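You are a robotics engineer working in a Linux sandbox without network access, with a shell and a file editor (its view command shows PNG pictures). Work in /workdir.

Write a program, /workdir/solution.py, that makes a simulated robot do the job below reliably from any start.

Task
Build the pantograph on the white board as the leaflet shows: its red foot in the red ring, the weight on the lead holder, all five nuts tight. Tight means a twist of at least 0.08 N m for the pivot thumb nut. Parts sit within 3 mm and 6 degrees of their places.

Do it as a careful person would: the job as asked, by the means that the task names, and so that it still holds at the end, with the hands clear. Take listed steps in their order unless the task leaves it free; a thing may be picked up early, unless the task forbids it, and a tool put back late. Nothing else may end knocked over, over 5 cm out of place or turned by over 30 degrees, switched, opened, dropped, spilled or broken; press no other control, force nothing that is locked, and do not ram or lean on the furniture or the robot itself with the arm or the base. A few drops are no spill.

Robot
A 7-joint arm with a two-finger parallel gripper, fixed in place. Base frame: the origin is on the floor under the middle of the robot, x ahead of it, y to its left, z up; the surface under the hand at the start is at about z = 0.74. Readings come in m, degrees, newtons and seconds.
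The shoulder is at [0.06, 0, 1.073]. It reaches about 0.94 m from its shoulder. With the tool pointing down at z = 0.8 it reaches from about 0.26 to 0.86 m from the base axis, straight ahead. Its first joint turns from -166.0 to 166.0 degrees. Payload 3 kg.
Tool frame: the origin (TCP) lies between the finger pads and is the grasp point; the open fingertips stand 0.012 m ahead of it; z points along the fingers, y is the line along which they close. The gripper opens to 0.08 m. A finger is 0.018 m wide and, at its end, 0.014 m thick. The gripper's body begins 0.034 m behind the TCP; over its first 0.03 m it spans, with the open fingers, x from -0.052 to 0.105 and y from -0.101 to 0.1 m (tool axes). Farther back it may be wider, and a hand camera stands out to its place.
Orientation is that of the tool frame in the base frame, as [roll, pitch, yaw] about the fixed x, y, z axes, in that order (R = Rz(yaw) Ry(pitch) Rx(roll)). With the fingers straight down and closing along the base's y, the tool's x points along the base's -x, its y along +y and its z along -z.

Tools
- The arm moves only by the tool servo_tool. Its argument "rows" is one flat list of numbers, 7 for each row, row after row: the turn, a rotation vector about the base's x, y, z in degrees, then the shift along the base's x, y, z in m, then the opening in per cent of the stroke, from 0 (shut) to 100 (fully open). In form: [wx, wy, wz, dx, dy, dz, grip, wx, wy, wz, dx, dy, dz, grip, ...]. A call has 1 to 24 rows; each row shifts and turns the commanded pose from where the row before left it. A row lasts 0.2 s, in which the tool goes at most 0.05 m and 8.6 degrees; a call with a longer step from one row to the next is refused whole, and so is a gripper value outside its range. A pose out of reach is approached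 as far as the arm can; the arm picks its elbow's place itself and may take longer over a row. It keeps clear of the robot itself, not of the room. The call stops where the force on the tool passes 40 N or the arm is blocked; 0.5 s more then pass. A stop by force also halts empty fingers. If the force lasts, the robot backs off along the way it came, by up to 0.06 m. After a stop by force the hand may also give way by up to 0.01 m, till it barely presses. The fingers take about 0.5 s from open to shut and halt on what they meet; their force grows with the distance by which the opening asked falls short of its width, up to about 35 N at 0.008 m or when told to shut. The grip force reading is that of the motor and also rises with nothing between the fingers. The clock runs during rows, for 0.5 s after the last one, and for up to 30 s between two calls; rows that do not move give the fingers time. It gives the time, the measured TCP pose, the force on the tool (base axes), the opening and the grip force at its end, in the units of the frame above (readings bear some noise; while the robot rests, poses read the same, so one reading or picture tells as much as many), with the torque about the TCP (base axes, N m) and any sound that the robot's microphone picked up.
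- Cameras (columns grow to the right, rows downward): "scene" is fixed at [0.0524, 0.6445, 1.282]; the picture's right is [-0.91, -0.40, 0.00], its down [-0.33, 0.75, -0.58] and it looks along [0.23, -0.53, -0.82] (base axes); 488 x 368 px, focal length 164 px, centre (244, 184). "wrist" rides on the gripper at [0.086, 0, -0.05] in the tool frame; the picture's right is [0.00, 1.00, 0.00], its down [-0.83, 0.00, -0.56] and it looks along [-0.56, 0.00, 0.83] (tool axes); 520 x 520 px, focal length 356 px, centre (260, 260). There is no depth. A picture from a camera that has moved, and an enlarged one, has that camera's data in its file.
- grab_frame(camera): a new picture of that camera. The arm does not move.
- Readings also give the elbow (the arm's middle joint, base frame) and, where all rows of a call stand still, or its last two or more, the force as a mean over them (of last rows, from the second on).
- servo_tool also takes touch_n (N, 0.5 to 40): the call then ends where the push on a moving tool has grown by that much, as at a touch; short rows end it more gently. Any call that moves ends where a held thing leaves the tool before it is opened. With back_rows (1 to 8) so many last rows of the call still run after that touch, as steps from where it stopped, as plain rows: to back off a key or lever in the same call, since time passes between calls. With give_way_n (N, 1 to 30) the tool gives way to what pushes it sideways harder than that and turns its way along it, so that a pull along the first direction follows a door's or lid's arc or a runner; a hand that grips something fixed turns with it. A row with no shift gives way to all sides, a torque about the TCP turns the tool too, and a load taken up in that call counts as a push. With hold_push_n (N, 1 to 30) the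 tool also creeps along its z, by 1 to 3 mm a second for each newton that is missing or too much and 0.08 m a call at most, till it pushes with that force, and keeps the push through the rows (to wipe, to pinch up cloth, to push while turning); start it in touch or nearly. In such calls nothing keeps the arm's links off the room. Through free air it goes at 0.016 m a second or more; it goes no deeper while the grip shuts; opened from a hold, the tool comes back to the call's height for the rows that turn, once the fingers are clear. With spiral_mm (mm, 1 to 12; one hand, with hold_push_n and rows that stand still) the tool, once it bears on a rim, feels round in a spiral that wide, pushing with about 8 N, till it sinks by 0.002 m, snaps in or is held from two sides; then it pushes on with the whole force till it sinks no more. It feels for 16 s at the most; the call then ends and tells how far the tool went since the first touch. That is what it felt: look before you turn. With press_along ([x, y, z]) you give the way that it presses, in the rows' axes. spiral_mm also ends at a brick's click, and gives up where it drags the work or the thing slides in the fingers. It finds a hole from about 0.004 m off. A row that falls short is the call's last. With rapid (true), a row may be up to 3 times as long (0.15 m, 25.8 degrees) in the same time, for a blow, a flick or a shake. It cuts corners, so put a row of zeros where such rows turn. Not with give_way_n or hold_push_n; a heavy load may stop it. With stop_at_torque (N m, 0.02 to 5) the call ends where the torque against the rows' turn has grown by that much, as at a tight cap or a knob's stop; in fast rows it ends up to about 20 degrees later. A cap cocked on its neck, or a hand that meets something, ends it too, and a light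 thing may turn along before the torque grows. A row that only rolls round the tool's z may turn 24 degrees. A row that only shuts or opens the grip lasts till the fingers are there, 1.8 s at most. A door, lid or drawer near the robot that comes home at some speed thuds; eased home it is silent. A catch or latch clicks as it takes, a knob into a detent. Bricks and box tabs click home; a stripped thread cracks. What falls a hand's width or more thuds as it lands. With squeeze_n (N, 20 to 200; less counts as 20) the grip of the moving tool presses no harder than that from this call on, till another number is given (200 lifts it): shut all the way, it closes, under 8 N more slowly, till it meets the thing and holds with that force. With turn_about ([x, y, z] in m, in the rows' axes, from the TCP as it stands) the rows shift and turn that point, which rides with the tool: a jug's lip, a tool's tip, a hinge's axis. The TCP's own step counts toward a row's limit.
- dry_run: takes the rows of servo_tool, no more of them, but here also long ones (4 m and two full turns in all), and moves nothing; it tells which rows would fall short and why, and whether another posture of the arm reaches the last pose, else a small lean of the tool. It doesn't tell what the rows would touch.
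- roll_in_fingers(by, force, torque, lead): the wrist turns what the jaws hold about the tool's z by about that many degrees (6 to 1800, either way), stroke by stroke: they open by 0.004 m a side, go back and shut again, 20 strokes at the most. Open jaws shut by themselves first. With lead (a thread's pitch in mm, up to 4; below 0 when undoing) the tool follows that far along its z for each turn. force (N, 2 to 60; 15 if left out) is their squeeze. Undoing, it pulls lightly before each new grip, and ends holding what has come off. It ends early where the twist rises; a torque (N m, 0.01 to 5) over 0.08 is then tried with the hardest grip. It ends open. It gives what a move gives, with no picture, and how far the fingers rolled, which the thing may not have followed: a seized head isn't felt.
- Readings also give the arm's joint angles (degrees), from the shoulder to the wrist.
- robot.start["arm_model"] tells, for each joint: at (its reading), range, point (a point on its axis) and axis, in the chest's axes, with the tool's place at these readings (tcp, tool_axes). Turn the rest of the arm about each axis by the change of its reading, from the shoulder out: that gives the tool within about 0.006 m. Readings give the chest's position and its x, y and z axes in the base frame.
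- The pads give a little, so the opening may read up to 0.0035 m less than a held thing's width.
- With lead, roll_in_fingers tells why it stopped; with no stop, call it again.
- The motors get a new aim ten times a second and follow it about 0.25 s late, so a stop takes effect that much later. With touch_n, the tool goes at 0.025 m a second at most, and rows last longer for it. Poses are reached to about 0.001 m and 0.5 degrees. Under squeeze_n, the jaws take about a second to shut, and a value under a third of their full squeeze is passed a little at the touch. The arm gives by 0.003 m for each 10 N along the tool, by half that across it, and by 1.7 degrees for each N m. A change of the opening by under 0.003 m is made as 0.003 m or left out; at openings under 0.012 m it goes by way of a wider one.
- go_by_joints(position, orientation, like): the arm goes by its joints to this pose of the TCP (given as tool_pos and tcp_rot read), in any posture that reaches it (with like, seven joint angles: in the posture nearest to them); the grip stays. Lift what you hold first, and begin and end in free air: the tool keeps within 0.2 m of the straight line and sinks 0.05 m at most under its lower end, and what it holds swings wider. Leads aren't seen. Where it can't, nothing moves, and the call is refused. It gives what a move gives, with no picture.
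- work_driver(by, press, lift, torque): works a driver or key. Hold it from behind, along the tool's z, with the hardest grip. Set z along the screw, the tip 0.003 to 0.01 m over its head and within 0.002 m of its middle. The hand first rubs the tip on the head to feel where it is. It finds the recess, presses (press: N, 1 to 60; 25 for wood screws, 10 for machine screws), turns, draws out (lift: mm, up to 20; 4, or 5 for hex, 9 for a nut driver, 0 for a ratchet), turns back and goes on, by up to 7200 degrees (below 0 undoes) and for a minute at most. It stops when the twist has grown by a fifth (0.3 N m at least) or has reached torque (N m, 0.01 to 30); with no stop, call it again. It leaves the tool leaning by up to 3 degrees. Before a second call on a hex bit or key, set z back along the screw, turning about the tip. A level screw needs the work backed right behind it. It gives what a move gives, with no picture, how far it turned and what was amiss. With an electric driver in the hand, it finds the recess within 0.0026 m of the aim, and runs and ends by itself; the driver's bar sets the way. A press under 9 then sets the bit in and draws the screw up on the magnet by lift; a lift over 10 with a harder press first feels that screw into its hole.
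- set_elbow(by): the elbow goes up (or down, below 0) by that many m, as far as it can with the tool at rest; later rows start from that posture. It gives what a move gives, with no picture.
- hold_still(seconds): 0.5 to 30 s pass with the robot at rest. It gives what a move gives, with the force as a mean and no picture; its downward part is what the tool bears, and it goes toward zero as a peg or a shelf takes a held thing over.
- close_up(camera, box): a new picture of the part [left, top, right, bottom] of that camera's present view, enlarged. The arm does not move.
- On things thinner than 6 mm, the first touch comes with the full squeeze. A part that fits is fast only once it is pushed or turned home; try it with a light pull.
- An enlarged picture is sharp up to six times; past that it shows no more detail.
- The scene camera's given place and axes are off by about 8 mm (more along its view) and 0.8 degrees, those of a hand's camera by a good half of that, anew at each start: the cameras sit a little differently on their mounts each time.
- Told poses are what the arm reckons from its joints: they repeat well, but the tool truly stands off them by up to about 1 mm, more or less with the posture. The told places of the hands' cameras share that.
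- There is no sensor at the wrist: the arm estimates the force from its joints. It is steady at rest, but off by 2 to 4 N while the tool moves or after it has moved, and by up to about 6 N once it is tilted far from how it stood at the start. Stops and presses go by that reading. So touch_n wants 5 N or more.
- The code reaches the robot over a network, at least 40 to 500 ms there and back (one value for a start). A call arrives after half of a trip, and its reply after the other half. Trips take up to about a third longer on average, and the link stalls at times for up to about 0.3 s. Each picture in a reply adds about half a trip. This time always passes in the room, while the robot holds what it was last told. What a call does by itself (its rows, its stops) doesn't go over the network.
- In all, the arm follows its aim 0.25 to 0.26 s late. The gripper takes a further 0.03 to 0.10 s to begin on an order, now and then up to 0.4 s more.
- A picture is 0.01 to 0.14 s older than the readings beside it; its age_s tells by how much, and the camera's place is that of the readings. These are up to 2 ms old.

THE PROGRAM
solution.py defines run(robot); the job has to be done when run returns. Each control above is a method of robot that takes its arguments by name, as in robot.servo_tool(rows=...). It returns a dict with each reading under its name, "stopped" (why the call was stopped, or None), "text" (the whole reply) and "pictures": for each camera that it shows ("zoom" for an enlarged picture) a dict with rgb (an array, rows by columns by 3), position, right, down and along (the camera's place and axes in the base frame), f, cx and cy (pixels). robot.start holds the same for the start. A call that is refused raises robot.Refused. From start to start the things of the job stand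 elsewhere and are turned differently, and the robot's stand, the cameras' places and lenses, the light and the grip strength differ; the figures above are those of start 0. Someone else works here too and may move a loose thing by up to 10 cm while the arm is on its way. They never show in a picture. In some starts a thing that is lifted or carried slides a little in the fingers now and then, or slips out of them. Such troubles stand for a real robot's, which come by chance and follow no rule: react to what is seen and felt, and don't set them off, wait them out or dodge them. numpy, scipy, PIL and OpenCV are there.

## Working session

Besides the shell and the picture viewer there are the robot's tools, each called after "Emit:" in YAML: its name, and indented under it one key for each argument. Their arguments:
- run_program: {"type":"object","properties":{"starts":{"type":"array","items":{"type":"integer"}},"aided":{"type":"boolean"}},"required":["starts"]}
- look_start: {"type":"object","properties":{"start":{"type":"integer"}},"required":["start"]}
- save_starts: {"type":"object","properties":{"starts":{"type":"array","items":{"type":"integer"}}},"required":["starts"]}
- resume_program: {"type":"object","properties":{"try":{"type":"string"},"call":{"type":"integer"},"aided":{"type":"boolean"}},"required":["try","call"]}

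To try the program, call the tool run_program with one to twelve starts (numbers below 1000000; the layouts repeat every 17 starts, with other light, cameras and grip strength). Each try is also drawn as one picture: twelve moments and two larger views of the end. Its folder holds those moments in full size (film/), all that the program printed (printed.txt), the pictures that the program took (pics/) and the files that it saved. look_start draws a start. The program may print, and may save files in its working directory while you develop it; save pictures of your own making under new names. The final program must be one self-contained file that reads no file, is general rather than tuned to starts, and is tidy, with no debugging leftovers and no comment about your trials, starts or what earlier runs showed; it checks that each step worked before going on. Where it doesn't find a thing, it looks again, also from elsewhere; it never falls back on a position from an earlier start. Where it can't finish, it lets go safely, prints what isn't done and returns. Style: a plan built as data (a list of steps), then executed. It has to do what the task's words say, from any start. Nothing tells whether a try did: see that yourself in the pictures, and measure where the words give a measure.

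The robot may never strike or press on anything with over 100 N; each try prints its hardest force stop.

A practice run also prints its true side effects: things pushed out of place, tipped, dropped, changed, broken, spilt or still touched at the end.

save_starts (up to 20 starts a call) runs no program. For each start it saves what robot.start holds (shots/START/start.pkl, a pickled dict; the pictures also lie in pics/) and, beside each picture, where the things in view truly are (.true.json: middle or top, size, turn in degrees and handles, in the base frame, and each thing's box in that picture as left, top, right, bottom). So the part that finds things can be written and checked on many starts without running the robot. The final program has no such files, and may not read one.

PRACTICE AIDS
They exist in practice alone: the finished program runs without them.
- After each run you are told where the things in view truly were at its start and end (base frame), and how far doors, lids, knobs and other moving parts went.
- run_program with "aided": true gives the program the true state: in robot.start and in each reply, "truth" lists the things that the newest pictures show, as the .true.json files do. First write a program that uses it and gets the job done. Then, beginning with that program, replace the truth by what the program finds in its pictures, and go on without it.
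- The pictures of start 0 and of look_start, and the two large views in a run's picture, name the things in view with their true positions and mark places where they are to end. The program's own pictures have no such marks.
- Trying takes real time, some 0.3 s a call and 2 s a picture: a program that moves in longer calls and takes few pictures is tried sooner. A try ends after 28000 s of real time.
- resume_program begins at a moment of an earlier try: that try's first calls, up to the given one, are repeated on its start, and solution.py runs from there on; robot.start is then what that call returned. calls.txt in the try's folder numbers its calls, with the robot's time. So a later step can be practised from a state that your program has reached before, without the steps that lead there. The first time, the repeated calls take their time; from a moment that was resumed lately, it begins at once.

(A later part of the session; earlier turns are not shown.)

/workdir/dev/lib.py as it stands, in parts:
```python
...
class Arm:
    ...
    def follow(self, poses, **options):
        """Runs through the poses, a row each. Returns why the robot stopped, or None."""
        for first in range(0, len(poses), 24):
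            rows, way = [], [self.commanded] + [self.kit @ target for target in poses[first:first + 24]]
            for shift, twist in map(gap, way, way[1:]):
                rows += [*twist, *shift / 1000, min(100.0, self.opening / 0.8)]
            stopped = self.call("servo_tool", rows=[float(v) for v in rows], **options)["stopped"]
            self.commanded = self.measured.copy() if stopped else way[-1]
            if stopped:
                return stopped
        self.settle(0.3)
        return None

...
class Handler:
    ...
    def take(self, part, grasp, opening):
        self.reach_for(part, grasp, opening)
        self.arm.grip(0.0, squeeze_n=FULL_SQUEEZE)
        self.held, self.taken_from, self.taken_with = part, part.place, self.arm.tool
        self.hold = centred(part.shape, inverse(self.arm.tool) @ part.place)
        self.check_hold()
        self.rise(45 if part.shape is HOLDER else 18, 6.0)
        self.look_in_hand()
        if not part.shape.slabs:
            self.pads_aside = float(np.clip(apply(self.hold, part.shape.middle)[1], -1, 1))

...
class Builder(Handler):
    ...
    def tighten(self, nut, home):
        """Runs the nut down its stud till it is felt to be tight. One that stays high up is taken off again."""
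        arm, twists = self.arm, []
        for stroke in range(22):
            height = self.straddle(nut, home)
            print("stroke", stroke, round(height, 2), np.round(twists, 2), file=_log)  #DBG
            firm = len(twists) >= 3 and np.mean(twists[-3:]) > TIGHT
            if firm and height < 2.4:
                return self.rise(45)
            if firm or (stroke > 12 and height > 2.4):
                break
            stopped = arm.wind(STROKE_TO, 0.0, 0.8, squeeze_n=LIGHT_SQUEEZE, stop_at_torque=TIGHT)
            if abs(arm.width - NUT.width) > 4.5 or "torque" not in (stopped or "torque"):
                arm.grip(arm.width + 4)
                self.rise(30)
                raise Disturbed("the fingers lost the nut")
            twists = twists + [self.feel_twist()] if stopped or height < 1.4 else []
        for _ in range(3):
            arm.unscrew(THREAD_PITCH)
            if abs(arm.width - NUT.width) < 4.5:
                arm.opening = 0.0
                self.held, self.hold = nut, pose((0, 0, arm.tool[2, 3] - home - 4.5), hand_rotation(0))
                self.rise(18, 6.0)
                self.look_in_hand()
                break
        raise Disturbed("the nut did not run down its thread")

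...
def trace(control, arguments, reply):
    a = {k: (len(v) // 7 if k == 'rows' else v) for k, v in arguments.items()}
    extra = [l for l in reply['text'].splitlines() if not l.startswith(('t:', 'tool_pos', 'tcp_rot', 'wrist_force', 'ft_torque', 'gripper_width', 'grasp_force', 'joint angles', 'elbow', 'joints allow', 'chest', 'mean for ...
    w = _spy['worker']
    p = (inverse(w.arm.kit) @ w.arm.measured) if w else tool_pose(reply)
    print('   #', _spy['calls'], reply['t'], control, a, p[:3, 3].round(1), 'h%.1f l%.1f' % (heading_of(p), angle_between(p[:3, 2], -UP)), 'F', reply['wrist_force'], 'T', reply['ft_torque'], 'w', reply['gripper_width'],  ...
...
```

Emit:
run_program:
  starts: [40,44,46,50,37,41,38,36]
  aided: true

```text
start 40: the program ran to its end; ended at 1918 s after 907 calls; force stops 0; side effects: none; picture: runs/025_start40/film.png
truly, at the start (base frame, m): long pale bar middle [0.332, 0.502, 0.765], turned 45.0 degrees; short pale bar middle [0.221, 0.666, 0.76], turned 67.0 degrees; long dark bar middle [0.704, 0.163, 0.769], turned -128.0 degrees; short dark bar middle [0.689, 0.06, 0.764], turned 45.0 degrees; ring weight middle [0.837, 0.208, 0.755], turned 80.0 degrees; pivot thumb nut middle [0.775, 0.117, 0.755], turned 81.0 degrees; pivot thumb nut middle [0.688, -0.023, 0.755], turned -107.0 degrees; pivot thumb nut middle [0.756, 0.064, 0.755], turned -33.0 degrees; pivot thumb nut middle [0.886, 0.168, 0.755], turned 59.0 degrees; pivot thumb nut middle [0.571, -0.008, 0.746], turned -28.0 degrees; white drawing board middle [0.509, 0.325, 0.764], turned -45.0 degrees; pantograph kit board middle [0.509, 0.325, 0.76], turned -45.0 degrees
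truly, at the end (base frame, m): long pale bar middle [0.466, 0.392, 0.775], turned 5.0 degrees; short pale bar middle [0.221, 0.666, 0.76], turned 67.0 degrees; nylon washer middle [0.205, 0.566, 0.759], turned -45.0 degrees; nylon washer middle [0.247, 0.608, 0.759], turned -45.0 degrees; nylon washer middle [0.29, 0.651, 0.759], turned -45.0 degrees; long dark bar middle [0.704, 0.163, 0.769], turned -128.0 degrees; short dark bar middle [0.689, 0.06, 0.764], turned 45.0 degrees; lead holder middle [0.364, 0.626, 0.789], turned -45.0 degrees; ring weight middle [0.837, 0.208, 0.755], turned 80.0 degrees; pivot thumb nut middle [0.688, -0.023, 0.755], turned -108.0 degrees; pivot thumb nut middle [0.334, 0.55, 0.755], turned -122.0 degrees; white drawing board middle [0.509, 0.325, 0.764], turned -45.0 degrees; pantograph kit board middle [0.509, 0.325, 0.76], turned -45.0 degrees; pantograph leaflet middle [0.748, 0.529, 0.873], turned -43.0 degrees
odd nut 180 [ 280. -191.  -13.] [ 282. -187.  -12.] 0.9
nut tight on the post: the nut cannot be taken as it lies
nut tight on the post: the nut is not in the fingers
nut tight on the post: the nut cannot be taken as it lies
nut tight on the post: the nut cannot be taken as it lies
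nut tight on the post: the nut cannot be taken as it lies
nut tight on the post: the nut is not in the fingers
nut tight on the post: the nut is not seen in the fingers
nut tight on the post: the nut is not in the fingers
nut tight on the post: the nut cannot be taken as it lies
nut tight on the post: the nut cannot be taken as it lies
Giving up: 10 attempts failed
Not done: nut tight on the post

start 44: the program ran to its end; ended at 337 s after 188 calls; force stops 0; side effects: none; picture: runs/025_start44/film.png
truly, at the start (base frame, m): long pale bar middle [0.368, 0.467, 0.765], turned 45.0 degrees; short pale bar middle [0.248, 0.436, 0.765], turned -118.0 degrees; long dark bar middle [0.722, 0.114, 0.769], turned 45.0 degrees; short dark bar middle [0.725, 0.025, 0.764], turned 45.0 degrees; ring weight middle [0.836, 0.161, 0.755], turned 131.0 degrees; pivot thumb nut middle [0.731, -0.049, 0.755], turned -110.0 degrees; pivot thumb nut middle [0.685, -0.098, 0.751], turned -50.0 degrees; pivot thumb nut middle [0.768, -0.018, 0.755], turned 136.0 degrees; pivot thumb nut middle [0.844, 0.106, 0.755], turned 15.0 degrees; pivot thumb nut middle [0.915, 0.132, 0.755], turned 81.0 degrees
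truly, at the end (base frame, m): long pale bar middle [0.501, 0.356, 0.775], turned 5.0 degrees; short pale bar middle [0.248, 0.436, 0.765], turned -118.0 degrees; long dark bar middle [0.722, 0.113, 0.769], turned 45.0 degrees; short dark bar middle [0.725, 0.024, 0.764], turned 45.0 degrees; pivot thumb nut middle [0.382, 0.345, 0.78], turned -121.0 degrees; white drawing board middle [0.545, 0.289, 0.764], turned -45.0 degrees; pantograph kit board middle [0.545, 0.289, 0.76], turned -45.0 degrees; pantograph leaflet middle [0.74, 0.553, 0.873], turned -51.0 degrees
odd nut 90 [ 374. -173.   -8.] [ 371. -172.  -12.] 0.87

start 46: the program ran to its end; ended at 375 s after 214 calls; force stops 0; side effects: none; picture: runs/025_start46/film.png
truly, at the start (base frame, m): long pale bar middle [0.226, 0.608, 0.765], turned 45.0 degrees; short pale bar middle [0.094, 0.563, 0.76], turned 24.0 degrees; nylon washer middle [0.056, 0.629, 0.759], turned -45.0 degrees; nylon washer middle [0.099, 0.672, 0.759], turned -45.0 degrees; nylon washer middle [0.141, 0.714, 0.759], turned -45.0 degrees; long dark bar middle [0.58, 0.255, 0.769], turned 45.0 degrees; short dark bar middle [0.583, 0.166, 0.764], turned 45.0 degrees; ring weight middle [0.747, 0.316, 0.755], turned 126.0 degrees; pivot thumb nut middle [0.763, 0.231, 0.755], turned 59.0 degrees; pivot thumb nut middle [0.476, 0.11, 0.751], turned -46.0 degrees; pivot thumb nut middle [0.637, 0.257, 0.755], turned 146.0 degrees; pivot thumb nut middle [0.536, 0.048, 0.751], turned 141.0 degrees; pivot thumb nut middle [0.699, 0.219, 0.755], turned 125.0 degrees; white drawing board middle [0.403, 0.431, 0.764], turned -45.0 degrees; pantograph kit board middle [0.403, 0.431, 0.76], turned -45.0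 degrees
truly, at the end (base frame, m): long pale bar middle [0.361, 0.498, 0.775], turned 5.0 degrees; short pale bar middle [0.095, 0.563, 0.76], turned 24.0 degrees; nylon washer middle [0.058, 0.629, 0.759], turned -45.0 degrees; nylon washer middle [0.1, 0.672, 0.759], turned -45.0 degrees; nylon washer middle [0.143, 0.714, 0.759], turned -45.0 degrees; nylon washer middle [0.185, 0.756, 0.759], turned -45.0 degrees; long dark bar middle [0.582, 0.255, 0.769], turned 45.0 degrees; short dark bar middle [0.585, 0.166, 0.764], turned 45.0 degrees; ring weight middle [0.749, 0.316, 0.755], turned 126.0 degrees; pivot thumb nut middle [0.242, 0.488, 0.78], turned -74.0 degrees; white drawing board middle [0.404, 0.431, 0.764], turned -45.0 degrees; pantograph kit board middle [0.404, 0.431, 0.76], turned -45.0 degrees; pantograph leaflet middle [0.591, 0.658, 0.873], turned -43.0 degrees
long pale bar on the post: the long pale bar is no longer where it was
odd nut 90 [ 279. -175.   -8.] [ 279. -173.  -12.] 1.18

start 50: the program ran to its end; ended at 292 s after 172 calls; force stops 0; side effects: none; picture: runs/025_start50/film.png
truly, at the start (base frame, m): long pale bar middle [0.297, 0.467, 0.765], turned 45.0 degrees; short pale bar middle [0.066, 0.477, 0.76], turned -30.0 degrees; nylon washer middle [0.127, 0.488, 0.759], turned -45.0 degrees; nylon washer middle [0.17, 0.53, 0.759], turned -45.0 degrees; nylon washer middle [0.212, 0.573, 0.759], turned -45.0 degrees; nylon washer middle [0.254, 0.615, 0.759], turned -45.0 degrees; long dark bar middle [0.651, 0.114, 0.769], turned 45.0 degrees; short dark bar middle [0.654, 0.025, 0.764], turned 45.0 degrees; lead holder middle [0.329, 0.591, 0.789], turned -45.0 degrees; ring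 weight middle [0.819, 0.168, 0.755], turned -61.0 degrees; pivot thumb nut middle [0.532, -0.016, 0.751], turned 130.0 degrees; pivot thumb nut middle [0.704, -0.025, 0.755], turned -45.0 degrees; pivot thumb nut middle [0.728, 0.042, 0.755], turned -17.0 degrees; pivot thumb nut middle [0.733, 0.111, 0.755], turned -63.0 degrees; pivot thumb nut middle [0.861, 0.115, 0.755], turned 124.0 degrees
truly, at the end (base frame, m): long pale bar middle [0.431, 0.356, 0.775], turned 5.0 degrees; short pale bar middle [0.066, 0.477, 0.76], turned -30.0 degrees; nylon washer middle [0.128, 0.488, 0.759], turned -45.0 degrees; nylon washer middle [0.17, 0.53, 0.759], turned -45.0 degrees; nylon washer middle [0.213, 0.572, 0.759], turned -45.0 degrees; nylon washer middle [0.255, 0.615, 0.759], turned -45.0 degrees; long dark bar middle [0.652, 0.114, 0.769], turned 45.0 degrees; short dark bar middle [0.655, 0.025, 0.764], turned 45.0 degrees; lead holder middle [0.329, 0.59, 0.789], turned -45.0 degrees; pivot thumb nut middle [0.312, 0.346, 0.78], turned 33.0 degrees; white drawing board middle [0.475, 0.289, 0.764], turned -45.0 degrees; pantograph kit board middle [0.475, 0.29, 0.76], turned -45.0 degrees; pantograph leaflet middle [0.687, 0.505, 0.873], turned -43.0 degrees
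odd nut 90 [ 257. -175.   -7.] [ 259. -173.  -12.] 0.85

start 37: the program ran to its end; ended at 1204 s after 503 calls; force stops 0; side effects: none; picture: runs/025_start37/film.png
truly, at the start (base frame, m): long pale bar middle [0.291, 0.501, 0.765], turned -138.0 degrees; short pale bar middle [0.172, 0.513, 0.765], turned 39.0 degrees; nylon washer middle [0.127, 0.559, 0.759], turned -45.0 degrees; nylon washer middle [0.17, 0.601, 0.759], turned -45.0 degrees; nylon washer middle [0.212, 0.644, 0.759], turned -45.0 degrees; long dark bar middle [0.626, 0.166, 0.769], turned -141.0 degrees; short dark bar middle [0.654, 0.096, 0.764], turned 45.0 degrees; lead holder middle [0.329, 0.661, 0.789], turned -45.0 degrees; ring weight middle [0.767, 0.209, 0.755], turned -45.0 degrees; pivot thumb nut middle [0.744, 0.118, 0.755], turned 19.0 degrees; pivot thumb nut middle [0.74, 0.282, 0.755], turned 174.0 degrees; pivot thumb nut middle [0.618, -0.026, 0.751], turned 19.0 degrees; pivot thumb nut middle [0.728, 0.17, 0.755], turned -30.0 degrees
truly, at the end (base frame, m): long pale bar middle [0.428, 0.429, 0.775], turned 5.0 degrees; short pale bar middle [0.17, 0.513, 0.765], turned 39.0 degrees; nylon washer middle [0.125, 0.559, 0.759], turned -45.0 degrees; nylon washer middle [0.168, 0.602, 0.759], turned -45.0 degrees; nylon washer middle [0.21, 0.644, 0.759], turned -45.0 degrees; nylon washer middle [0.253, 0.687, 0.759], turned -45.0 degrees; lead holder middle [0.326, 0.662, 0.789], turned -45.0 degrees; pivot thumb nut middle [0.309, 0.418, 0.78], turned 164.0 degrees; white drawing board middle [0.471, 0.362, 0.764], turned -45.0 degrees; pantograph kit board middle [0.472, 0.361, 0.76], turned -45.0 degrees; pantograph leaflet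 middle [0.669, 0.615, 0.873], turned -48.0 degrees
odd nut 49 [ 375. -171.   -8.] [ 374. -169.  -12.] 1.32
nut tight on the post: the nut did not run down its thread
nut tight on the post: the nut did not run down its thread

start 41: the program ran to its end; ended at 274 s after 158 calls; force stops 0; side effects: none; picture: runs/025_start41/film.png
truly, at the start (base frame, m): long pale bar middle [0.329, 0.656, 0.765], turned 43.0 degrees; short pale bar middle [0.208, 0.612, 0.765], turned 45.0 degrees; long dark bar middle [0.651, 0.255, 0.769], turned 45.0 degrees; short dark bar middle [0.654, 0.166, 0.764], turned 45.0 degrees; ring weight middle [0.803, 0.265, 0.755], turned -128.0 degrees; pivot thumb nut middle [0.668, 0.121, 0.755], turned -137.0 degrees; pivot thumb nut middle [0.587, 0.075, 0.75], turned -167.0 degrees; pivot thumb nut middle [0.713, 0.261, 0.755], turned -61.0 degrees; pivot thumb nut middle [0.757, 0.209, 0.755], turned 79.0 degrees; pivot thumb nut middle [0.803, 0.328, 0.755], turned 65.0 degrees; white drawing board middle [0.474, 0.431, 0.764], turned -45.0 degrees; pantograph kit board middle [0.474, 0.431, 0.76], turned -45.0 degrees
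truly, at the end (base frame, m): long pale bar middle [0.432, 0.498, 0.775], turned 5.0 degrees; short pale bar middle [0.209, 0.612, 0.765], turned 45.0 degrees; long dark bar middle [0.652, 0.255, 0.769], turned 45.0 degrees; short dark bar middle [0.655, 0.166, 0.764], turned 45.0 degrees; ring weight middle [0.803, 0.265, 0.755], turned -128.0 degrees; pivot thumb nut middle [0.669, 0.121, 0.755], turned -137.0 degrees; pivot thumb nut middle [0.312, 0.488, 0.78], turned 22.0 degrees; pivot thumb nut middle [0.714, 0.261, 0.755], turned -61.0 degrees; pivot thumb nut middle [0.757, 0.209, 0.755], turned 79.0 degrees; pivot thumb nut middle [0.803, 0.327, 0.755], turned 65.0 degrees; white drawing board middle [0.475, 0.431, 0.764], turned -45.0 degrees; pantograph kit board middle [0.474, 0.431, 0.76], turned -45.0 degrees; pantograph leaflet middle [0.697, 0.694, 0.873], turned -51.0 degrees
odd nut 47 [ 332. -171.   -9.] [ 331. -169.  -12.] 1.17

start 38: the program ran to its end; ended at 327 s after 178 calls; force stops 0; side effects: none; picture: runs/025_start38/film.png
truly, at the start (base frame, m): long pale bar middle [0.191, 0.502, 0.765], turned 45.0 degrees; short pale bar middle [0.081, 0.476, 0.765], turned -154.0 degrees; nylon washer middle [0.021, 0.523, 0.759], turned -45.0 degrees; nylon washer middle [0.064, 0.566, 0.759], turned -45.0 degrees; nylon washer middle [0.106, 0.608, 0.759], turned -45.0 degrees; nylon washer middle [0.148, 0.651, 0.759], turned -45.0 degrees; long dark bar middle [0.545, 0.149, 0.769], turned 45.0 degrees; short dark bar middle [0.548, 0.06, 0.764], turned 45.0 degrees; lead holder middle [0.223, 0.626, 0.789], turned -45.0 degrees; ring weight middle [0.606, 0.043, 0.755], turned 103.0 degrees; pivot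 thumb nut middle [0.555, -0.032, 0.755], turned -45.0 degrees; pivot thumb nut middle [0.726, 0.172, 0.755], turned 14.0 degrees; pivot thumb nut middle [0.658, 0.1, 0.755], turned -56.0 degrees; pivot thumb nut middle [0.485, -0.042, 0.748], turned 147.0 degrees; pivot thumb nut middle [0.635, 0.137, 0.755], turned 139.0 degrees; white drawing board middle [0.368, 0.325, 0.764], turned -45.0 degrees
truly, at the end (base frame, m): long pale bar middle [0.324, 0.392, 0.775], turned 5.0 degrees; short pale bar middle [0.082, 0.476, 0.765], turned -154.0 degrees; nylon washer middle [0.022, 0.523, 0.759], turned -45.0 degrees; nylon washer middle [0.064, 0.566, 0.759], turned -45.0 degrees; nylon washer middle [0.106, 0.608, 0.759], turned -45.0 degrees; nylon washer middle [0.149, 0.65, 0.759], turned -45.0 degrees; long dark bar middle [0.545, 0.149, 0.769], turned 45.0 degrees; short dark bar middle [0.548, 0.06, 0.764], turned 45.0 degrees; lead holder middle [0.223, 0.626, 0.789], turned -45.0 degrees; ring weight middle [0.606, 0.043, 0.755], turned 103.0 degrees; pivot thumb nut middle [0.555, -0.032, 0.755], turned -45.0 degrees; pivot thumb nut middle [0.726, 0.172, 0.755], turned 14.0 degrees; pivot thumb nut middle [0.658, 0.1, 0.755], turned -56.0 degrees; pivot thumb nut middle [0.205, 0.382, 0.78], turned 46.0 degrees; pivot thumb nut middle [0.635, 0.137, 0.755], turned 139.0 degrees; white drawing board middle [0.368, 0.325, 0.764], turned -45.0 degrees
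odd nut 21 [ 343. -177.  -12.] [ 342. -175.  -12.] 1.57

start 36: the program ran to its end; ended at 1053 s after 514 calls; force stops 0; side effects: none; picture: runs/025_start36/film.png
truly, at the start (base frame, m): long pale bar middle [0.262, 0.573, 0.765], turned 45.0 degrees; short pale bar middle [0.216, 0.585, 0.765], turned 43.0 degrees; nylon washer middle [0.092, 0.594, 0.759], turned -45.0 degrees; nylon washer middle [0.134, 0.636, 0.759], turned -45.0 degrees; nylon washer middle [0.177, 0.679, 0.759], turned -45.0 degrees; nylon washer middle [0.219, 0.721, 0.759], turned -45.0 degrees; long dark bar middle [0.616, 0.22, 0.769], turned 45.0 degrees; short dark bar middle [0.619, 0.131, 0.764], turned 45.0 degrees; lead holder middle [0.293, 0.697, 0.789], turned -45.0 degrees; ring weight middle [0.696, 0.146, 0.755], turned -160.0 degrees; pivot thumb nut middle [0.651, 0.096, 0.755], turned -81.0 degrees; pivot thumb nut middle [0.53, 0.035, 0.746], turned -38.0 degrees; pivot thumb nut middle [0.583, 0.029, 0.755], turned 43.0 degrees; pivot thumb nut middle [0.783, 0.185, 0.755], turned 137.0 degrees; pivot thumb nut middle [0.804, 0.241, 0.755], turned 106.0 degrees; white drawing board middle [0.438, 0.396, 0.764], turned -45.0 degrees
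truly, at the end (base frame, m): long pale bar middle [0.405, 0.457, 0.775], turned 4.0 degrees; short pale bar middle [0.224, 0.581, 0.765], turned 44.0 degrees; nylon washer middle [0.1, 0.589, 0.759], turned -45.0 degrees; nylon washer middle [0.142, 0.632, 0.759], turned -45.0 degrees; nylon washer middle [0.185, 0.674, 0.759], turned -45.0 degrees; nylon washer middle [0.227, 0.717, 0.759], turned -45.0 degrees; long dark bar middle [0.624, 0.216, 0.769], turned 45.0 degrees; short dark bar middle [0.627, 0.127, 0.764], turned 45.0 degrees; lead holder middle [0.303, 0.691, 0.789], turned -45.0 degrees; ring weight middle [0.703, 0.142, 0.755], turned -159.0 degrees; pivot thumb nut middle [0.658, 0.092, 0.755], turned -81.0 degrees; pivot thumb nut middle [0.285, 0.447, 0.78], turned -64.0 degrees; pivot thumb nut middle [0.591, 0.025, 0.755], turned 44.0 degrees; pivot thumb nut middle [0.791, 0.181, 0.755], turned 137.0 degrees; pivot thumb nut middle [0.812, 0.237, 0.755], turned 106.0 degrees; white drawing board middle [0.448, 0.391, 0.764], turned -45.0 degrees
odd nut 0 [ 320. -190.  -13.] [ 318. -187.  -12.] 0.92
nut tight on the post: the nut did not run down its thread
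nut tight on the post: the nut did not run down its thread
```

```bash
cd /workdir && for s in 44 46 50 41 38 37 36; do echo "== $s"; grep '^stroke' runs/025_start$s/trace.txt | awk '{printf "%s:%s ", $2,$3} END{print ""}'; grep '^stroke' runs/025_start$s/trace.txt | tail -1; done; awk '/^lowered/{n++} n>=2' runs/025_start36/trace.txt | head -40 | sed 's/servo_tool//; s/stop_at_torque/sat/; s/squeeze_n/sq/' | cut -c1-215
```

```text
== 44
0:4.14 1:3.69 2:3.22 3:2.3 4:1.82 5:0.73 6:0.02 7:0.23 8:0.23 9:0.2 10:0.1 11:0.18 12:0.05 13:0.01 
stroke 13 0.01 [ 0.16  0.08  0.05  0.12 -0.11  0.12  0.09  0.26]
== 46
0:4.64 1:3.76 2:3.63 3:3.22 4:2.17 5:1.43 6:0.38 7:0.38 8:0.27 9:0.56 10:0.25 11:0.36 12:0.47 13:0.63 14:0.42 15:0.39 
stroke 15 0.39 [ 0.13  0.05 -0.02  0.15  0.07  0.1  -0.14  0.29  0.14  0.04]
== 50
0:4.43 1:3.6 2:3.11 3:2.34 4:1.52 5:0.81 6:0.72 7:0.67 8:0.32 9:0.52 10:0.62 
stroke 10 0.62 [0.07 0.07 0.19 0.18 0.16]
== 41
0:5.01 1:4.32 2:3.57 3:2.56 4:2.47 5:2.26 6:1.5 7:0.94 8:1.0 9:1.03 
stroke 9 1.03 [0.11 0.12 0.23]
== 38
0:4.22 1:3.76 2:3.8 3:3.1 4:2.03 5:1.75 6:1.29 7:0.96 8:0.68 9:0.66 10:0.44 11:0.27 12:0.32 
stroke 12 0.32 [ 0.03 -0.01  0.01  0.01  0.08  0.19  0.39]
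== 37
0:4.69 1:4.64 2:3.92 3:3.31 4:2.49 5:1.91 6:1.47 7:0.7 8:0.72 9:0.79 10:0.75 11:0.66 12:0.71 13:0.92 14:0.77 15:0.86 16:0.76 17:0.87 18:0.76 19:0.8 20:0.95 21:1.17 0:5.02 1:4.2 2:3.37 3:2.53 4:2.25 5:1.62 6:1.07 7:0.79 8:0.94 9:0.6 10:0.49 11:1.07 12:0.85 13:0.7 14:0.85 15:0.85 16:0.84 17:0.95 18:1.15 19:0.71 20:0.93 21:0.79 0:4.86 1:4.2 2:3.47 3:3.11 4:3.12 5:2.3 6:1.55 7:1.42 8:0.91 9:0.91 10:0.9 
stroke 10 0.9 [0.02 0.3  0.07 0.11]
== 36
0:5.2 1:4.51 2:4.43 3:3.66 4:3.4 5:2.71 6:1.74 7:1.06 8:1.5 9:1.21 10:1.53 11:1.24 12:1.26 13:1.16 14:1.21 15:1.17 16:1.32 17:1.33 18:1.34 19:1.23 20:1.11 21:1.31 0:5.12 1:5.3 2:4.82 3:3.87 4:4.05 5:3.98 6:3.75 7:3.05 8:2.03 9:1.93 10:1.41 11:1.2 12:1.22 13:1.39 14:1.08 15:1.2 16:1.08 17:1.39 18:1.28 19:1.21 20:1.09 21:1.4 0:4.93 1:4.22 2:3.41 3:3.44 4:2.65 5:2.46 6:1.69 7:0.91 8:0.97 9:0.9 10:0.88 11:1.22 12:0.99 13:1.01 14:0.89 15:0.96 16:0.99 
stroke 16 0.99 [0.01 0.17 0.01 0.26 0.09 0.09 0.02 0.2  0.12 0.16]
lowered 4.98
   # 84 145.0  {'rows': 24, 'sq': 25} [-154.7  -74.8   31.6] h67.5 l0.2 F [-5.6, 2.1, -0.3] T [0.0, -0.05, -0.25] w 0.0218 22.0 q 78 -12 32 
   # 85 146.7  {'rows': 5, 'sq': 25} [-155.1  -74.8   31.5] h30.3 l0.1 F [-2.2, 3.2, -0.1] T [-0.14, 0.08, -0.15] w 0.0218 21.9 q 88 -20 63 
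   # 86 150.6  {'rows': 15} [-154.1  -76.2   31.8] h-59.7 l0.2 F [-1.0, -0.2, 0.3] T [-0.03, -0.12, -0.2] w 0.0347 0.1 q 29 31 -166 
013 seated nut fit 0.92 at [-153.5  -74.6   20.2] yaw -0.00 tilt 0.7 d [ 2.15 -0.51  5.2 ] [ 0.43  0.52 -0.  ] ERR [0.8 0.2 1.5] tilt 0 turn -83.0
   # 88 152.0  {'rows': 1} [-152.9  -74.9   30.4] h-60.6 l0.2 F [-1.2, -0.2, 0.7] T [-0.07, -0.22, -0.18] w 0.0347 0.1 q 29 30 -165 
stroke 0 5.2 []
   # 89 157.1  {'rows': 15, 'sq': 25, 'sat': 0.15} [-153.1  -74.6   29.6] h44.4 l0.2 F [-2.4, 1.0, 2.1] T [0.04, -0.27, -0.27] w 0.022 21.8 q 84 -17 50 stopped in row 15: the torque grew by the amount asked; the com
   # 90 159.2  {'rows': 7} [-152.9  -74.7   29.6] h28.7 l0.1 F [-1.5, 0.8, 0.4] T [-0.09, -0.15, -0.21] w 0.022 21.8 q 87 -20 64 
   # 91 160.3  {'rows': 1} [-152.9  -74.7   29.6] h28.7 l0.1 F [-1.4, 0.9, 0.5] T [-0.09, -0.14, -0.22] w 0.0349 0.0 q 87 -20 64 
   # 92 163.9  {'rows': 15} [-152.7  -74.5   29.8] h-60.3 l0.1 F [-0.8, -0.4, 0.5] T [0.05, -0.29, -0.3] w 0.0349 0.0 q 28 32 -165 
014 seated nut fit 0.95 at [-153.6  -75.3   19.5] yaw 0.00 tilt 0.7 d [-0.09 -0.73  4.51] [ 0.49  0.45 -0.  ] ERR [ 0.7 -0.5  1.8] tilt 0 turn 6.0
   # 94 165.3  {'rows': 1} [-153.5  -75.    29.8] h-60.8 l0.1 F [-0.9, -0.3, 0.7] T [0.04, -0.25, -0.26] w 0.0349 0.0 q 28 32 -164 
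stroke 1 4.51 [0.01]
   # 95 167.3  {'rows': 15, 'sq': 25, 'sat': 0.15} [-154.1  -75.5   29.8] h-103.4 l0.1 F [-2.5, 1.6, 1.1] T [-0.15, 0.04, -0.24] w 0.022 22.2 q 37 24 -128 stopped in row 5: the torque grew by the amount asked; the c
   # 96 169.4  {'rows': 7} [-154.2  -75.5   29.7] h-119.6 l0.1 F [-0.9, 0.7, 1.2] T [-0.18, -0.18, -0.04] w 0.022 22.5 q 40 21 -114 
   # 97 170.5  {'rows': 1} [-154.2  -75.5   29.7] h-119.6 l0.1 F [-0.8, 0.7, 1.2] T [-0.17, -0.19, -0.03] w 0.0349 0.1 q 40 21 -114 
   # 98 172.2  {'rows': 5} [-154.5  -75.5   29.8] h-60.3 l0.2 F [-0.9, 0.1, 0.2] T [0.02, -0.14, -0.06] w 0.0349 0.0 q 29 31 -164 
015 seated nut fit 0.92 at [-152.9  -75.    19.4] yaw 0.00 tilt 0.7 d [0.65 0.27 4.43] [ 0.39  0.55 -0.  ] ERR [-0.1 -0.2  1.7] tilt 0 turn -52.0
   # 100 173.5  {'rows': 1} [-152.9  -75.    29.6] h-60.5 l0.1 F [-1.0, 0.5, 0.1] T [0.0, -0.1, -0.03] w 0.0349 0.1 q 29 31 -164 
stroke 2 4.43 [ 0.01 -0.01]
   # 101 177.4  {'rows': 15, 'sq': 25, 'sat': 0.15} [-152.5  -74.4   28.7] h24.0 l0.3 F [0.3, 2.1, 0.5] T [-0.14, -0.28, -0.32] w 0.022 21.3 q 88 -21 68 
   # 102 181.3  {'rows': 15} [-153.   -74.7   29.2] h-60.3 l0.1 F [-1.8, 0.7, 1.0] T [-0.23, -0.12, -0.28] w 0.0349 0.1 q 28 32 -164 
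016 seated nut fit 0.95 at [-152.7  -75.1   18.7] yaw 0.00 tilt 0.7 d [ 0.22 -0.06  3.66] [0.43 0.51 0.  ] ERR [ 0.1 -0.3  0.9] tilt 0 turn 47.0
   # 104 182.6  {'rows': 1} [-152.1  -75.5   30.1] h-60.8 l0.2 F [-1.5, 0.2, 1.3] T [-0.2, -0.1, -0.25] w 0.0349 0.1 q 28 32 -164 
stroke 3 3.66 []
   # 105 184.7  {'rows': 15, 'sq': 25, 'sat': 0.15} [-153.7  -76.    30. ] h-70.4 l0.1 F [-4.2, 2.8, 4.8] T [-0.25, -0.33, -0.21] w 0.0218 21.9 q 30 30 -156 stopped in row 4: the torque grew by the amount asked; the
   # 106 186.7  {'rows': 7} [-153.7  -76.1   29.9] h-86.2 l0.1 F [-1.8, 2.2, 0.5] T [-0.23, 0.06, -0.28] w 0.0218 22.0 q 33 28 -142 
   # 107 187.8  {'rows': 1} [-153.2  -76.1   29.9] h-86.2 l0.2 F [0.2, -0.1, 0.4] T [-0.21, 0.06, -0.23] w 0.0347 0.0 q 33 28 -142 
   # 108 189.3  {'rows': 4} [-153.6  -75.7   30.2] h-60.5 l0.3 F [0.2, 1.6, 1.2] T [-0.29, 0.12, -0.18] w 0.0347 0.2 q 27 32 -163 
017 seated nut fit 0.95 at [-152.7  -74.6   18.4] yaw 0.00 tilt 0.6 d [0.03 0.53 3.4 ] [0.43 0.48 0.  ] ERR [ 0.9 -0.5  0.7] tilt 0 turn 26.0
   # 110 190.7  {'rows': 1} [-152.5  -74.2   30.2] h-60.3 l0.2 F [-0.2, 1.7, 1.3] T [-0.3, 0.06, -0.2] w 0.0347 0.0 q 27 32 -163 
stroke 4 3.4 [-0.05]
   # 111 195.7  {'rows': 15, 'sq': 25, 'sat': 0.15} [-152.5  -74.4   28.9] h24.3 l0.2 F [-2.4, 0.2, 1.8] T [-0.03, -0.02, -0.19] w 0.0232 22.4 q 87 -19 69 
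   # 112 199.6  {'rows': 15} [-152.3  -74.7   29.3] h-60.2 l0.1 F [-0.5, 0.0, 1.1] T [0.05, -0.11, -0.16] w 0.0353 0.1 q 28 32 -164 
018 seated nut fit 0.92 at [-152.8  -74.2   17.7] yaw 0.00 tilt 0.7 d [-0.12  0.37  2.71] [ 0.46  0.47 -0.  ] ERR [ 0.8 -0.1  1. ] tilt 0 turn 109.0
   # 114 201.0  {'rows': 1} [-152.3  -73.9   29.5] h-60.8 l0.1 F [-0.9, -0.3, 1.6] T [0.03, -0.12, -0.14] w 0.0353 0.0 q 28 32 -164 
stroke 5 2.71 []
   # 115 205.3  {'rows': 15, 'sq': 25, 'sat': 0.15} [-153.9  -74.5   28.7] h24.0 l0.1 F [-4.6, 3.9, 0.7] T [-0.24, 0.01, -0.24] w 0.0218 21.8 q 86 -19 69 
   # 116 209.4  {'rows': 15} [-152.5  -74.4   29.7] h-60.2 l0.1 F [-1.3, 0.2, 0.6] T [0.03, 0.0, -0.17] w 0.0347 0.0 q 26 34 -163 
```

```bash
cd /workdir && cat > tmp/strokes.py <<'EOF'
import re,sys
for run in sys.argv[1:]:
    L=open(f'runs/{run}/trace.txt').read().splitlines()
    print('==',run)
    out=''
    for l in L:
        if l.startswith('stroke'):
            if out: print(out)
            out=' '.join(l.split()[:3])
        elif 'seated nut' in l:
            out+=' turn'+l.split('turn')[-1]+' xy'+re.search(r'at \[(.*?)\]',l).group(1).strip()[:13]
        elif l.startswith('   #') and out:
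            m=re.search(r"'rows': (\d+).*? h(\S+) .*F \[(.*?)\] T \[.*?, .*?, (.*?)\] w (\S+) (\S+)",l)
            if m and ('stop_at' in l): out+=f" | go h{m[2]} Tz{m[4]} g{m[6]} F{m[3].replace(' ','')} {'STOP' if 'stopped' in l else ''}"; st=0
            elif m and 'go h' in out and out.count(';')<2 and (m[1] in '7 1'.split()): out+=f" ; h{m[2]} Tz{m[4]}"
    print(out)
EOF
python3 tmp/strokes.py 025_start37 | sed -n 1,22p | cut -c1-170; python3 tmp/strokes.py 025_start36 | sed -n '9,23p' | cut -c1-170;  grep -n 'roll_in' runs/025_start36/trace.txt | cut -c1-330
```

```text
== 025_start37
 turn -90.0 xy-155.1  -74.8
stroke 0 4.69 | go h-133.1 Tz0.08 g22.3 F0.1,0.4,-1.2 STOP ; h-149.2 Tz-0.07 ; h-149.2 Tz-0.06 turn -172.0 xy-155.1  -74.7
stroke 1 4.64 | go h18.9 Tz-0.03 g23.4 F0.1,0.2,-0.8  turn -93.0 xy-155.7  -74.9 ; h-66.4 Tz-0.08
stroke 2 3.92 | go h69.7 Tz0.0 g23.0 F0.2,-1.3,-0.8 STOP ; h53.7 Tz-0.06 ; h53.7 Tz-0.04 turn 33.0 xy-155.6  -75. 
stroke 3 3.31 | go h74.1 Tz0.05 g22.8 F1.4,-0.1,-0.7 STOP ; h58.2 Tz-0.07 ; h58.2 Tz-0.06 turn 171.0 xy-155.6  -75. 
stroke 4 2.49 | go h19.0 Tz0.01 g20.3 F3.7,-0.3,-1.3  turn -93.0 xy-155.3  -74.8 ; h-66.2 Tz-0.13 ; h-66.3 Tz-0.18
stroke 5 1.91 | go h-157.2 Tz-0.24 g23.0 F1.0,1.2,-0.4 STOP ; h-173.2 Tz0.0 ; h-173.2 Tz0.02 turn 165.0 xy-155.3  -74.8
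stroke 6 1.47 | go h19.0 Tz-0.03 g25.6 F0.6,-0.3,-0.8  turn -93.0 xy-155.4  -75.1 ; h-66.3 Tz-0.08
stroke 7 0.7 | go h-85.7 Tz-0.1 g23.3 F-1.7,-2.0,-0.2 STOP ; h-101.5 Tz0.02 ; h-101.5 Tz-0.16 turn -104.0 xy-155.4  -74.2
stroke 8 0.72 | go h-85.9 Tz-0.03 g20.3 F-0.5,-0.5,1.1 STOP ; h-101.7 Tz-0.01 ; h-101.7 Tz-0.16 turn -104.0 xy-155.5  -74.5
stroke 9 0.79 | go h-96.7 Tz-0.18 g22.5 F-1.9,-0.2,0.3 STOP ; h-112.4 Tz0.07 ; h-112.4 Tz0.02 turn -90.0 xy-155.8  -74.4
stroke 10 0.75 | go h-87.5 Tz-0.08 g27.0 F-1.1,-0.7,0.4 STOP ; h-103.5 Tz-0.07 ; h-103.5 Tz-0.09 turn -95.0 xy-155.9  -74.2
stroke 11 0.66 | go h-77.8 Tz-0.09 g20.7 F-2.1,-1.6,1.6 STOP ; h-93.3 Tz0.15 ; h-93.8 Tz0.0 turn -104.0 xy-156.   -74.2
stroke 12 0.71 | go h-131.8 Tz0.05 g20.9 F1.1,0.4,0.7 STOP ; h-147.8 Tz0.02 ; h-147.8 Tz-0.11 turn -104.0 xy-156.1  -74.3
stroke 13 0.92 | go h-141.0 Tz-0.06 g23.5 F-0.7,-1.1,0.7 STOP ; h-156.9 Tz-0.08 ; h-156.9 Tz-0.14 turn -104.0 xy-156.2  -74.2
stroke 14 0.77 | go h-89.2 Tz0.07 g21.0 F-0.7,-0.3,0.6 STOP ; h-105.1 Tz-0.06 ; h-105.1 Tz-0.15 turn -104.0 xy-156.3  -74.3
stroke 15 0.86 | go h-83.9 Tz0.0 g22.3 F-0.9,1.3,0.6 STOP ; h-99.6 Tz0.05 ; h-100.1 Tz-0.12 turn -104.0 xy-156.2  -74.2
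stroke 16 0.76 | go h-88.1 Tz0.04 g20.5 F-0.2,1.2,0.1 STOP ; h-103.8 Tz0.03 ; h-104.0 Tz-0.07 turn -104.0 xy-156.3  -74.1
stroke 17 0.87 | go h-89.1 Tz-0.07 g21.7 F-0.4,-0.4,-1.0 STOP ; h-104.7 Tz-0.05 ; h-104.7 Tz-0.17 turn -104.0 xy-156.5  -74.1
stroke 18 0.76 | go h-85.3 Tz0.03 g20.2 F1.7,2.1,0.7 STOP ; h-101.4 Tz0.1 ; h-101.4 Tz-0.09 turn -104.0 xy-156.6  -74.8
stroke 19 0.8 | go h-84.2 Tz0.15 g19.4 F-0.4,0.5,0.4 STOP ; h-100.2 Tz-0.06 ; h-100.2 Tz-0.16 turn -104.0 xy-156.4  -75. 
stroke 6 1.74 | go h24.2 Tz-0.24 g22.1 F-2.4,0.8,0.4  turn -89.0 xy-151.9  -74.1
stroke 7 1.06 | go h-74.0 Tz-0.2 g22.1 F-3.2,0.8,1.5 STOP ; h-90.0 Tz0.01 ; h-90.0 Tz-0.2 turn -102.0 xy-152.   -74.1
stroke 8 1.5 | go h-94.8 Tz-0.26 g21.8 F-2.9,1.0,1.6 STOP ; h-110.2 Tz-0.09 ; h-110.5 Tz-0.16 turn -88.0 xy-152.   -74.7
stroke 9 1.21 | go h-177.2 Tz-0.05 g21.4 F0.3,-0.1,0.7 STOP ; h-193.5 Tz-0.15 ; h-193.5 Tz-0.24 turn -102.0 xy-152.2  -74.1
stroke 10 1.53 | go h-88.6 Tz0.06 g21.5 F-3.2,1.2,1.4 STOP ; h-104.0 Tz-0.13 ; h-104.3 Tz-0.24 turn -102.0 xy-152.2  -74. 
stroke 11 1.24 | go h-88.1 Tz0.01 g22.2 F-1.8,1.6,0.9 STOP ; h-104.0 Tz-0.25 ; h-104.0 Tz-0.38 turn -102.0 xy-151.7  -73.4
stroke 12 1.26 | go h-62.9 Tz-0.35 g22.2 F-1.8,0.8,1.2 STOP ; h-78.9 Tz-0.17 ; h-78.9 Tz-0.27 turn -102.0 xy-151.4  -73.5
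stroke 13 1.16 | go h-81.7 Tz0.08 g22.5 F-0.6,0.5,0.8 STOP ; h-97.8 Tz0.08 ; h-97.8 Tz-0.07 turn -102.0 xy-151.   -73.6
stroke 14 1.21 | go h-92.0 Tz-0.14 g22.4 F-4.9,-1.1,2.0 STOP ; h-107.5 Tz-0.05 ; h-107.6 Tz-0.13 turn -86.0 xy-151.3  -73.9
stroke 15 1.17 | go h-85.5 Tz-0.25 g22.0 F-1.0,-0.2,0.7 STOP ; h-101.2 Tz-0.03 ; h-101.7 Tz-0.13 turn -102.0 xy-151.1  -74. 
stroke 16 1.32 | go h-83.9 Tz0.09 g21.9 F-0.5,1.6,0.8 STOP ; h-100.1 Tz0.02 ; h-100.1 Tz-0.1 turn -102.0 xy-151.5  -73.6
stroke 17 1.33 | go h-86.9 Tz-0.1 g21.7 F-2.8,1.5,1.3 STOP ; h-102.8 Tz-0.04 ; h-102.8 Tz-0.1 turn -102.0 xy-151.   -74. 
stroke 18 1.34 | go h-82.5 Tz-0.02 g21.6 F-1.0,-0.8,1.6 STOP ; h-98.4 Tz-0.06 ; h-98.9 Tz-0.17 turn -102.0 xy-150.7  -73.9
stroke 19 1.23 | go h-87.4 Tz-0.12 g22.1 F-2.1,1.6,0.8 STOP ; h-103.1 Tz-0.03 ; h-103.1 Tz-0.12 turn -102.0 xy-150.6  -74.2
stroke 20 1.11 | go h-85.1 Tz-0.05 g22.3 F-3.6,0.9,2.2 STOP ; h-101.1 Tz-0.04 ; h-101.1 Tz-0.12 turn -102.0 xy-151.3  -74.2
226:   # 212 410.0 roll_in_fingers {'by': -1800, 'force': 15, 'torque': 0.3, 'lead': -1.0} [-152.2  -74.3   32.9] h-23.2 l0.6 F [-0.6, 0.1, 0.7] T [0.07, -0.09, -0.17] w 0.0367 0.0 q 5 54 -187 fingers rolled: -980.0 | strokes: 6
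227:   # 213 475.1 roll_in_fingers {'by': -1800, 'force': 15, 'torque': 0.3, 'lead': -1.0} [-151.3  -74.7   41. ] h-22.8 l0.4 F [-1.2, 1.2, -1.1] T [-0.14, -0.08, -0.25] w 0.0218 21.8 q 3 56 -187 fingers rolled: -900.0 | strokes: 6 | stopped: it has come off its thread and is still held
423:   # 383 798.8 roll_in_fingers {'by': -1800, 'force': 15, 'torque': 0.3, 'lead': -1.0} [-153.1  -73.8   33.4] h-23.5 l0.6 F [-1.4, 0.3, 0.5] T [-0.11, -0.08, -0.23] w 0.0347 0.0 q 5 54 -187 fingers rolled: -960.0 | strokes: 6
424:   # 384 851.2 roll_in_fingers {'by': -1800, 'force': 15, 'torque': 0.3, 'lead': -1.0} [-152.7  -73.5   41.5] h-23.2 l0.7 F [-0.4, -0.3, -0.2] T [0.15, -0.16, -0.22] w 0.0218 22.1 q 3 56 -187 fingers rolled: -720.0 | strokes: 5 | stopped: it has come off its thread and is still held
```

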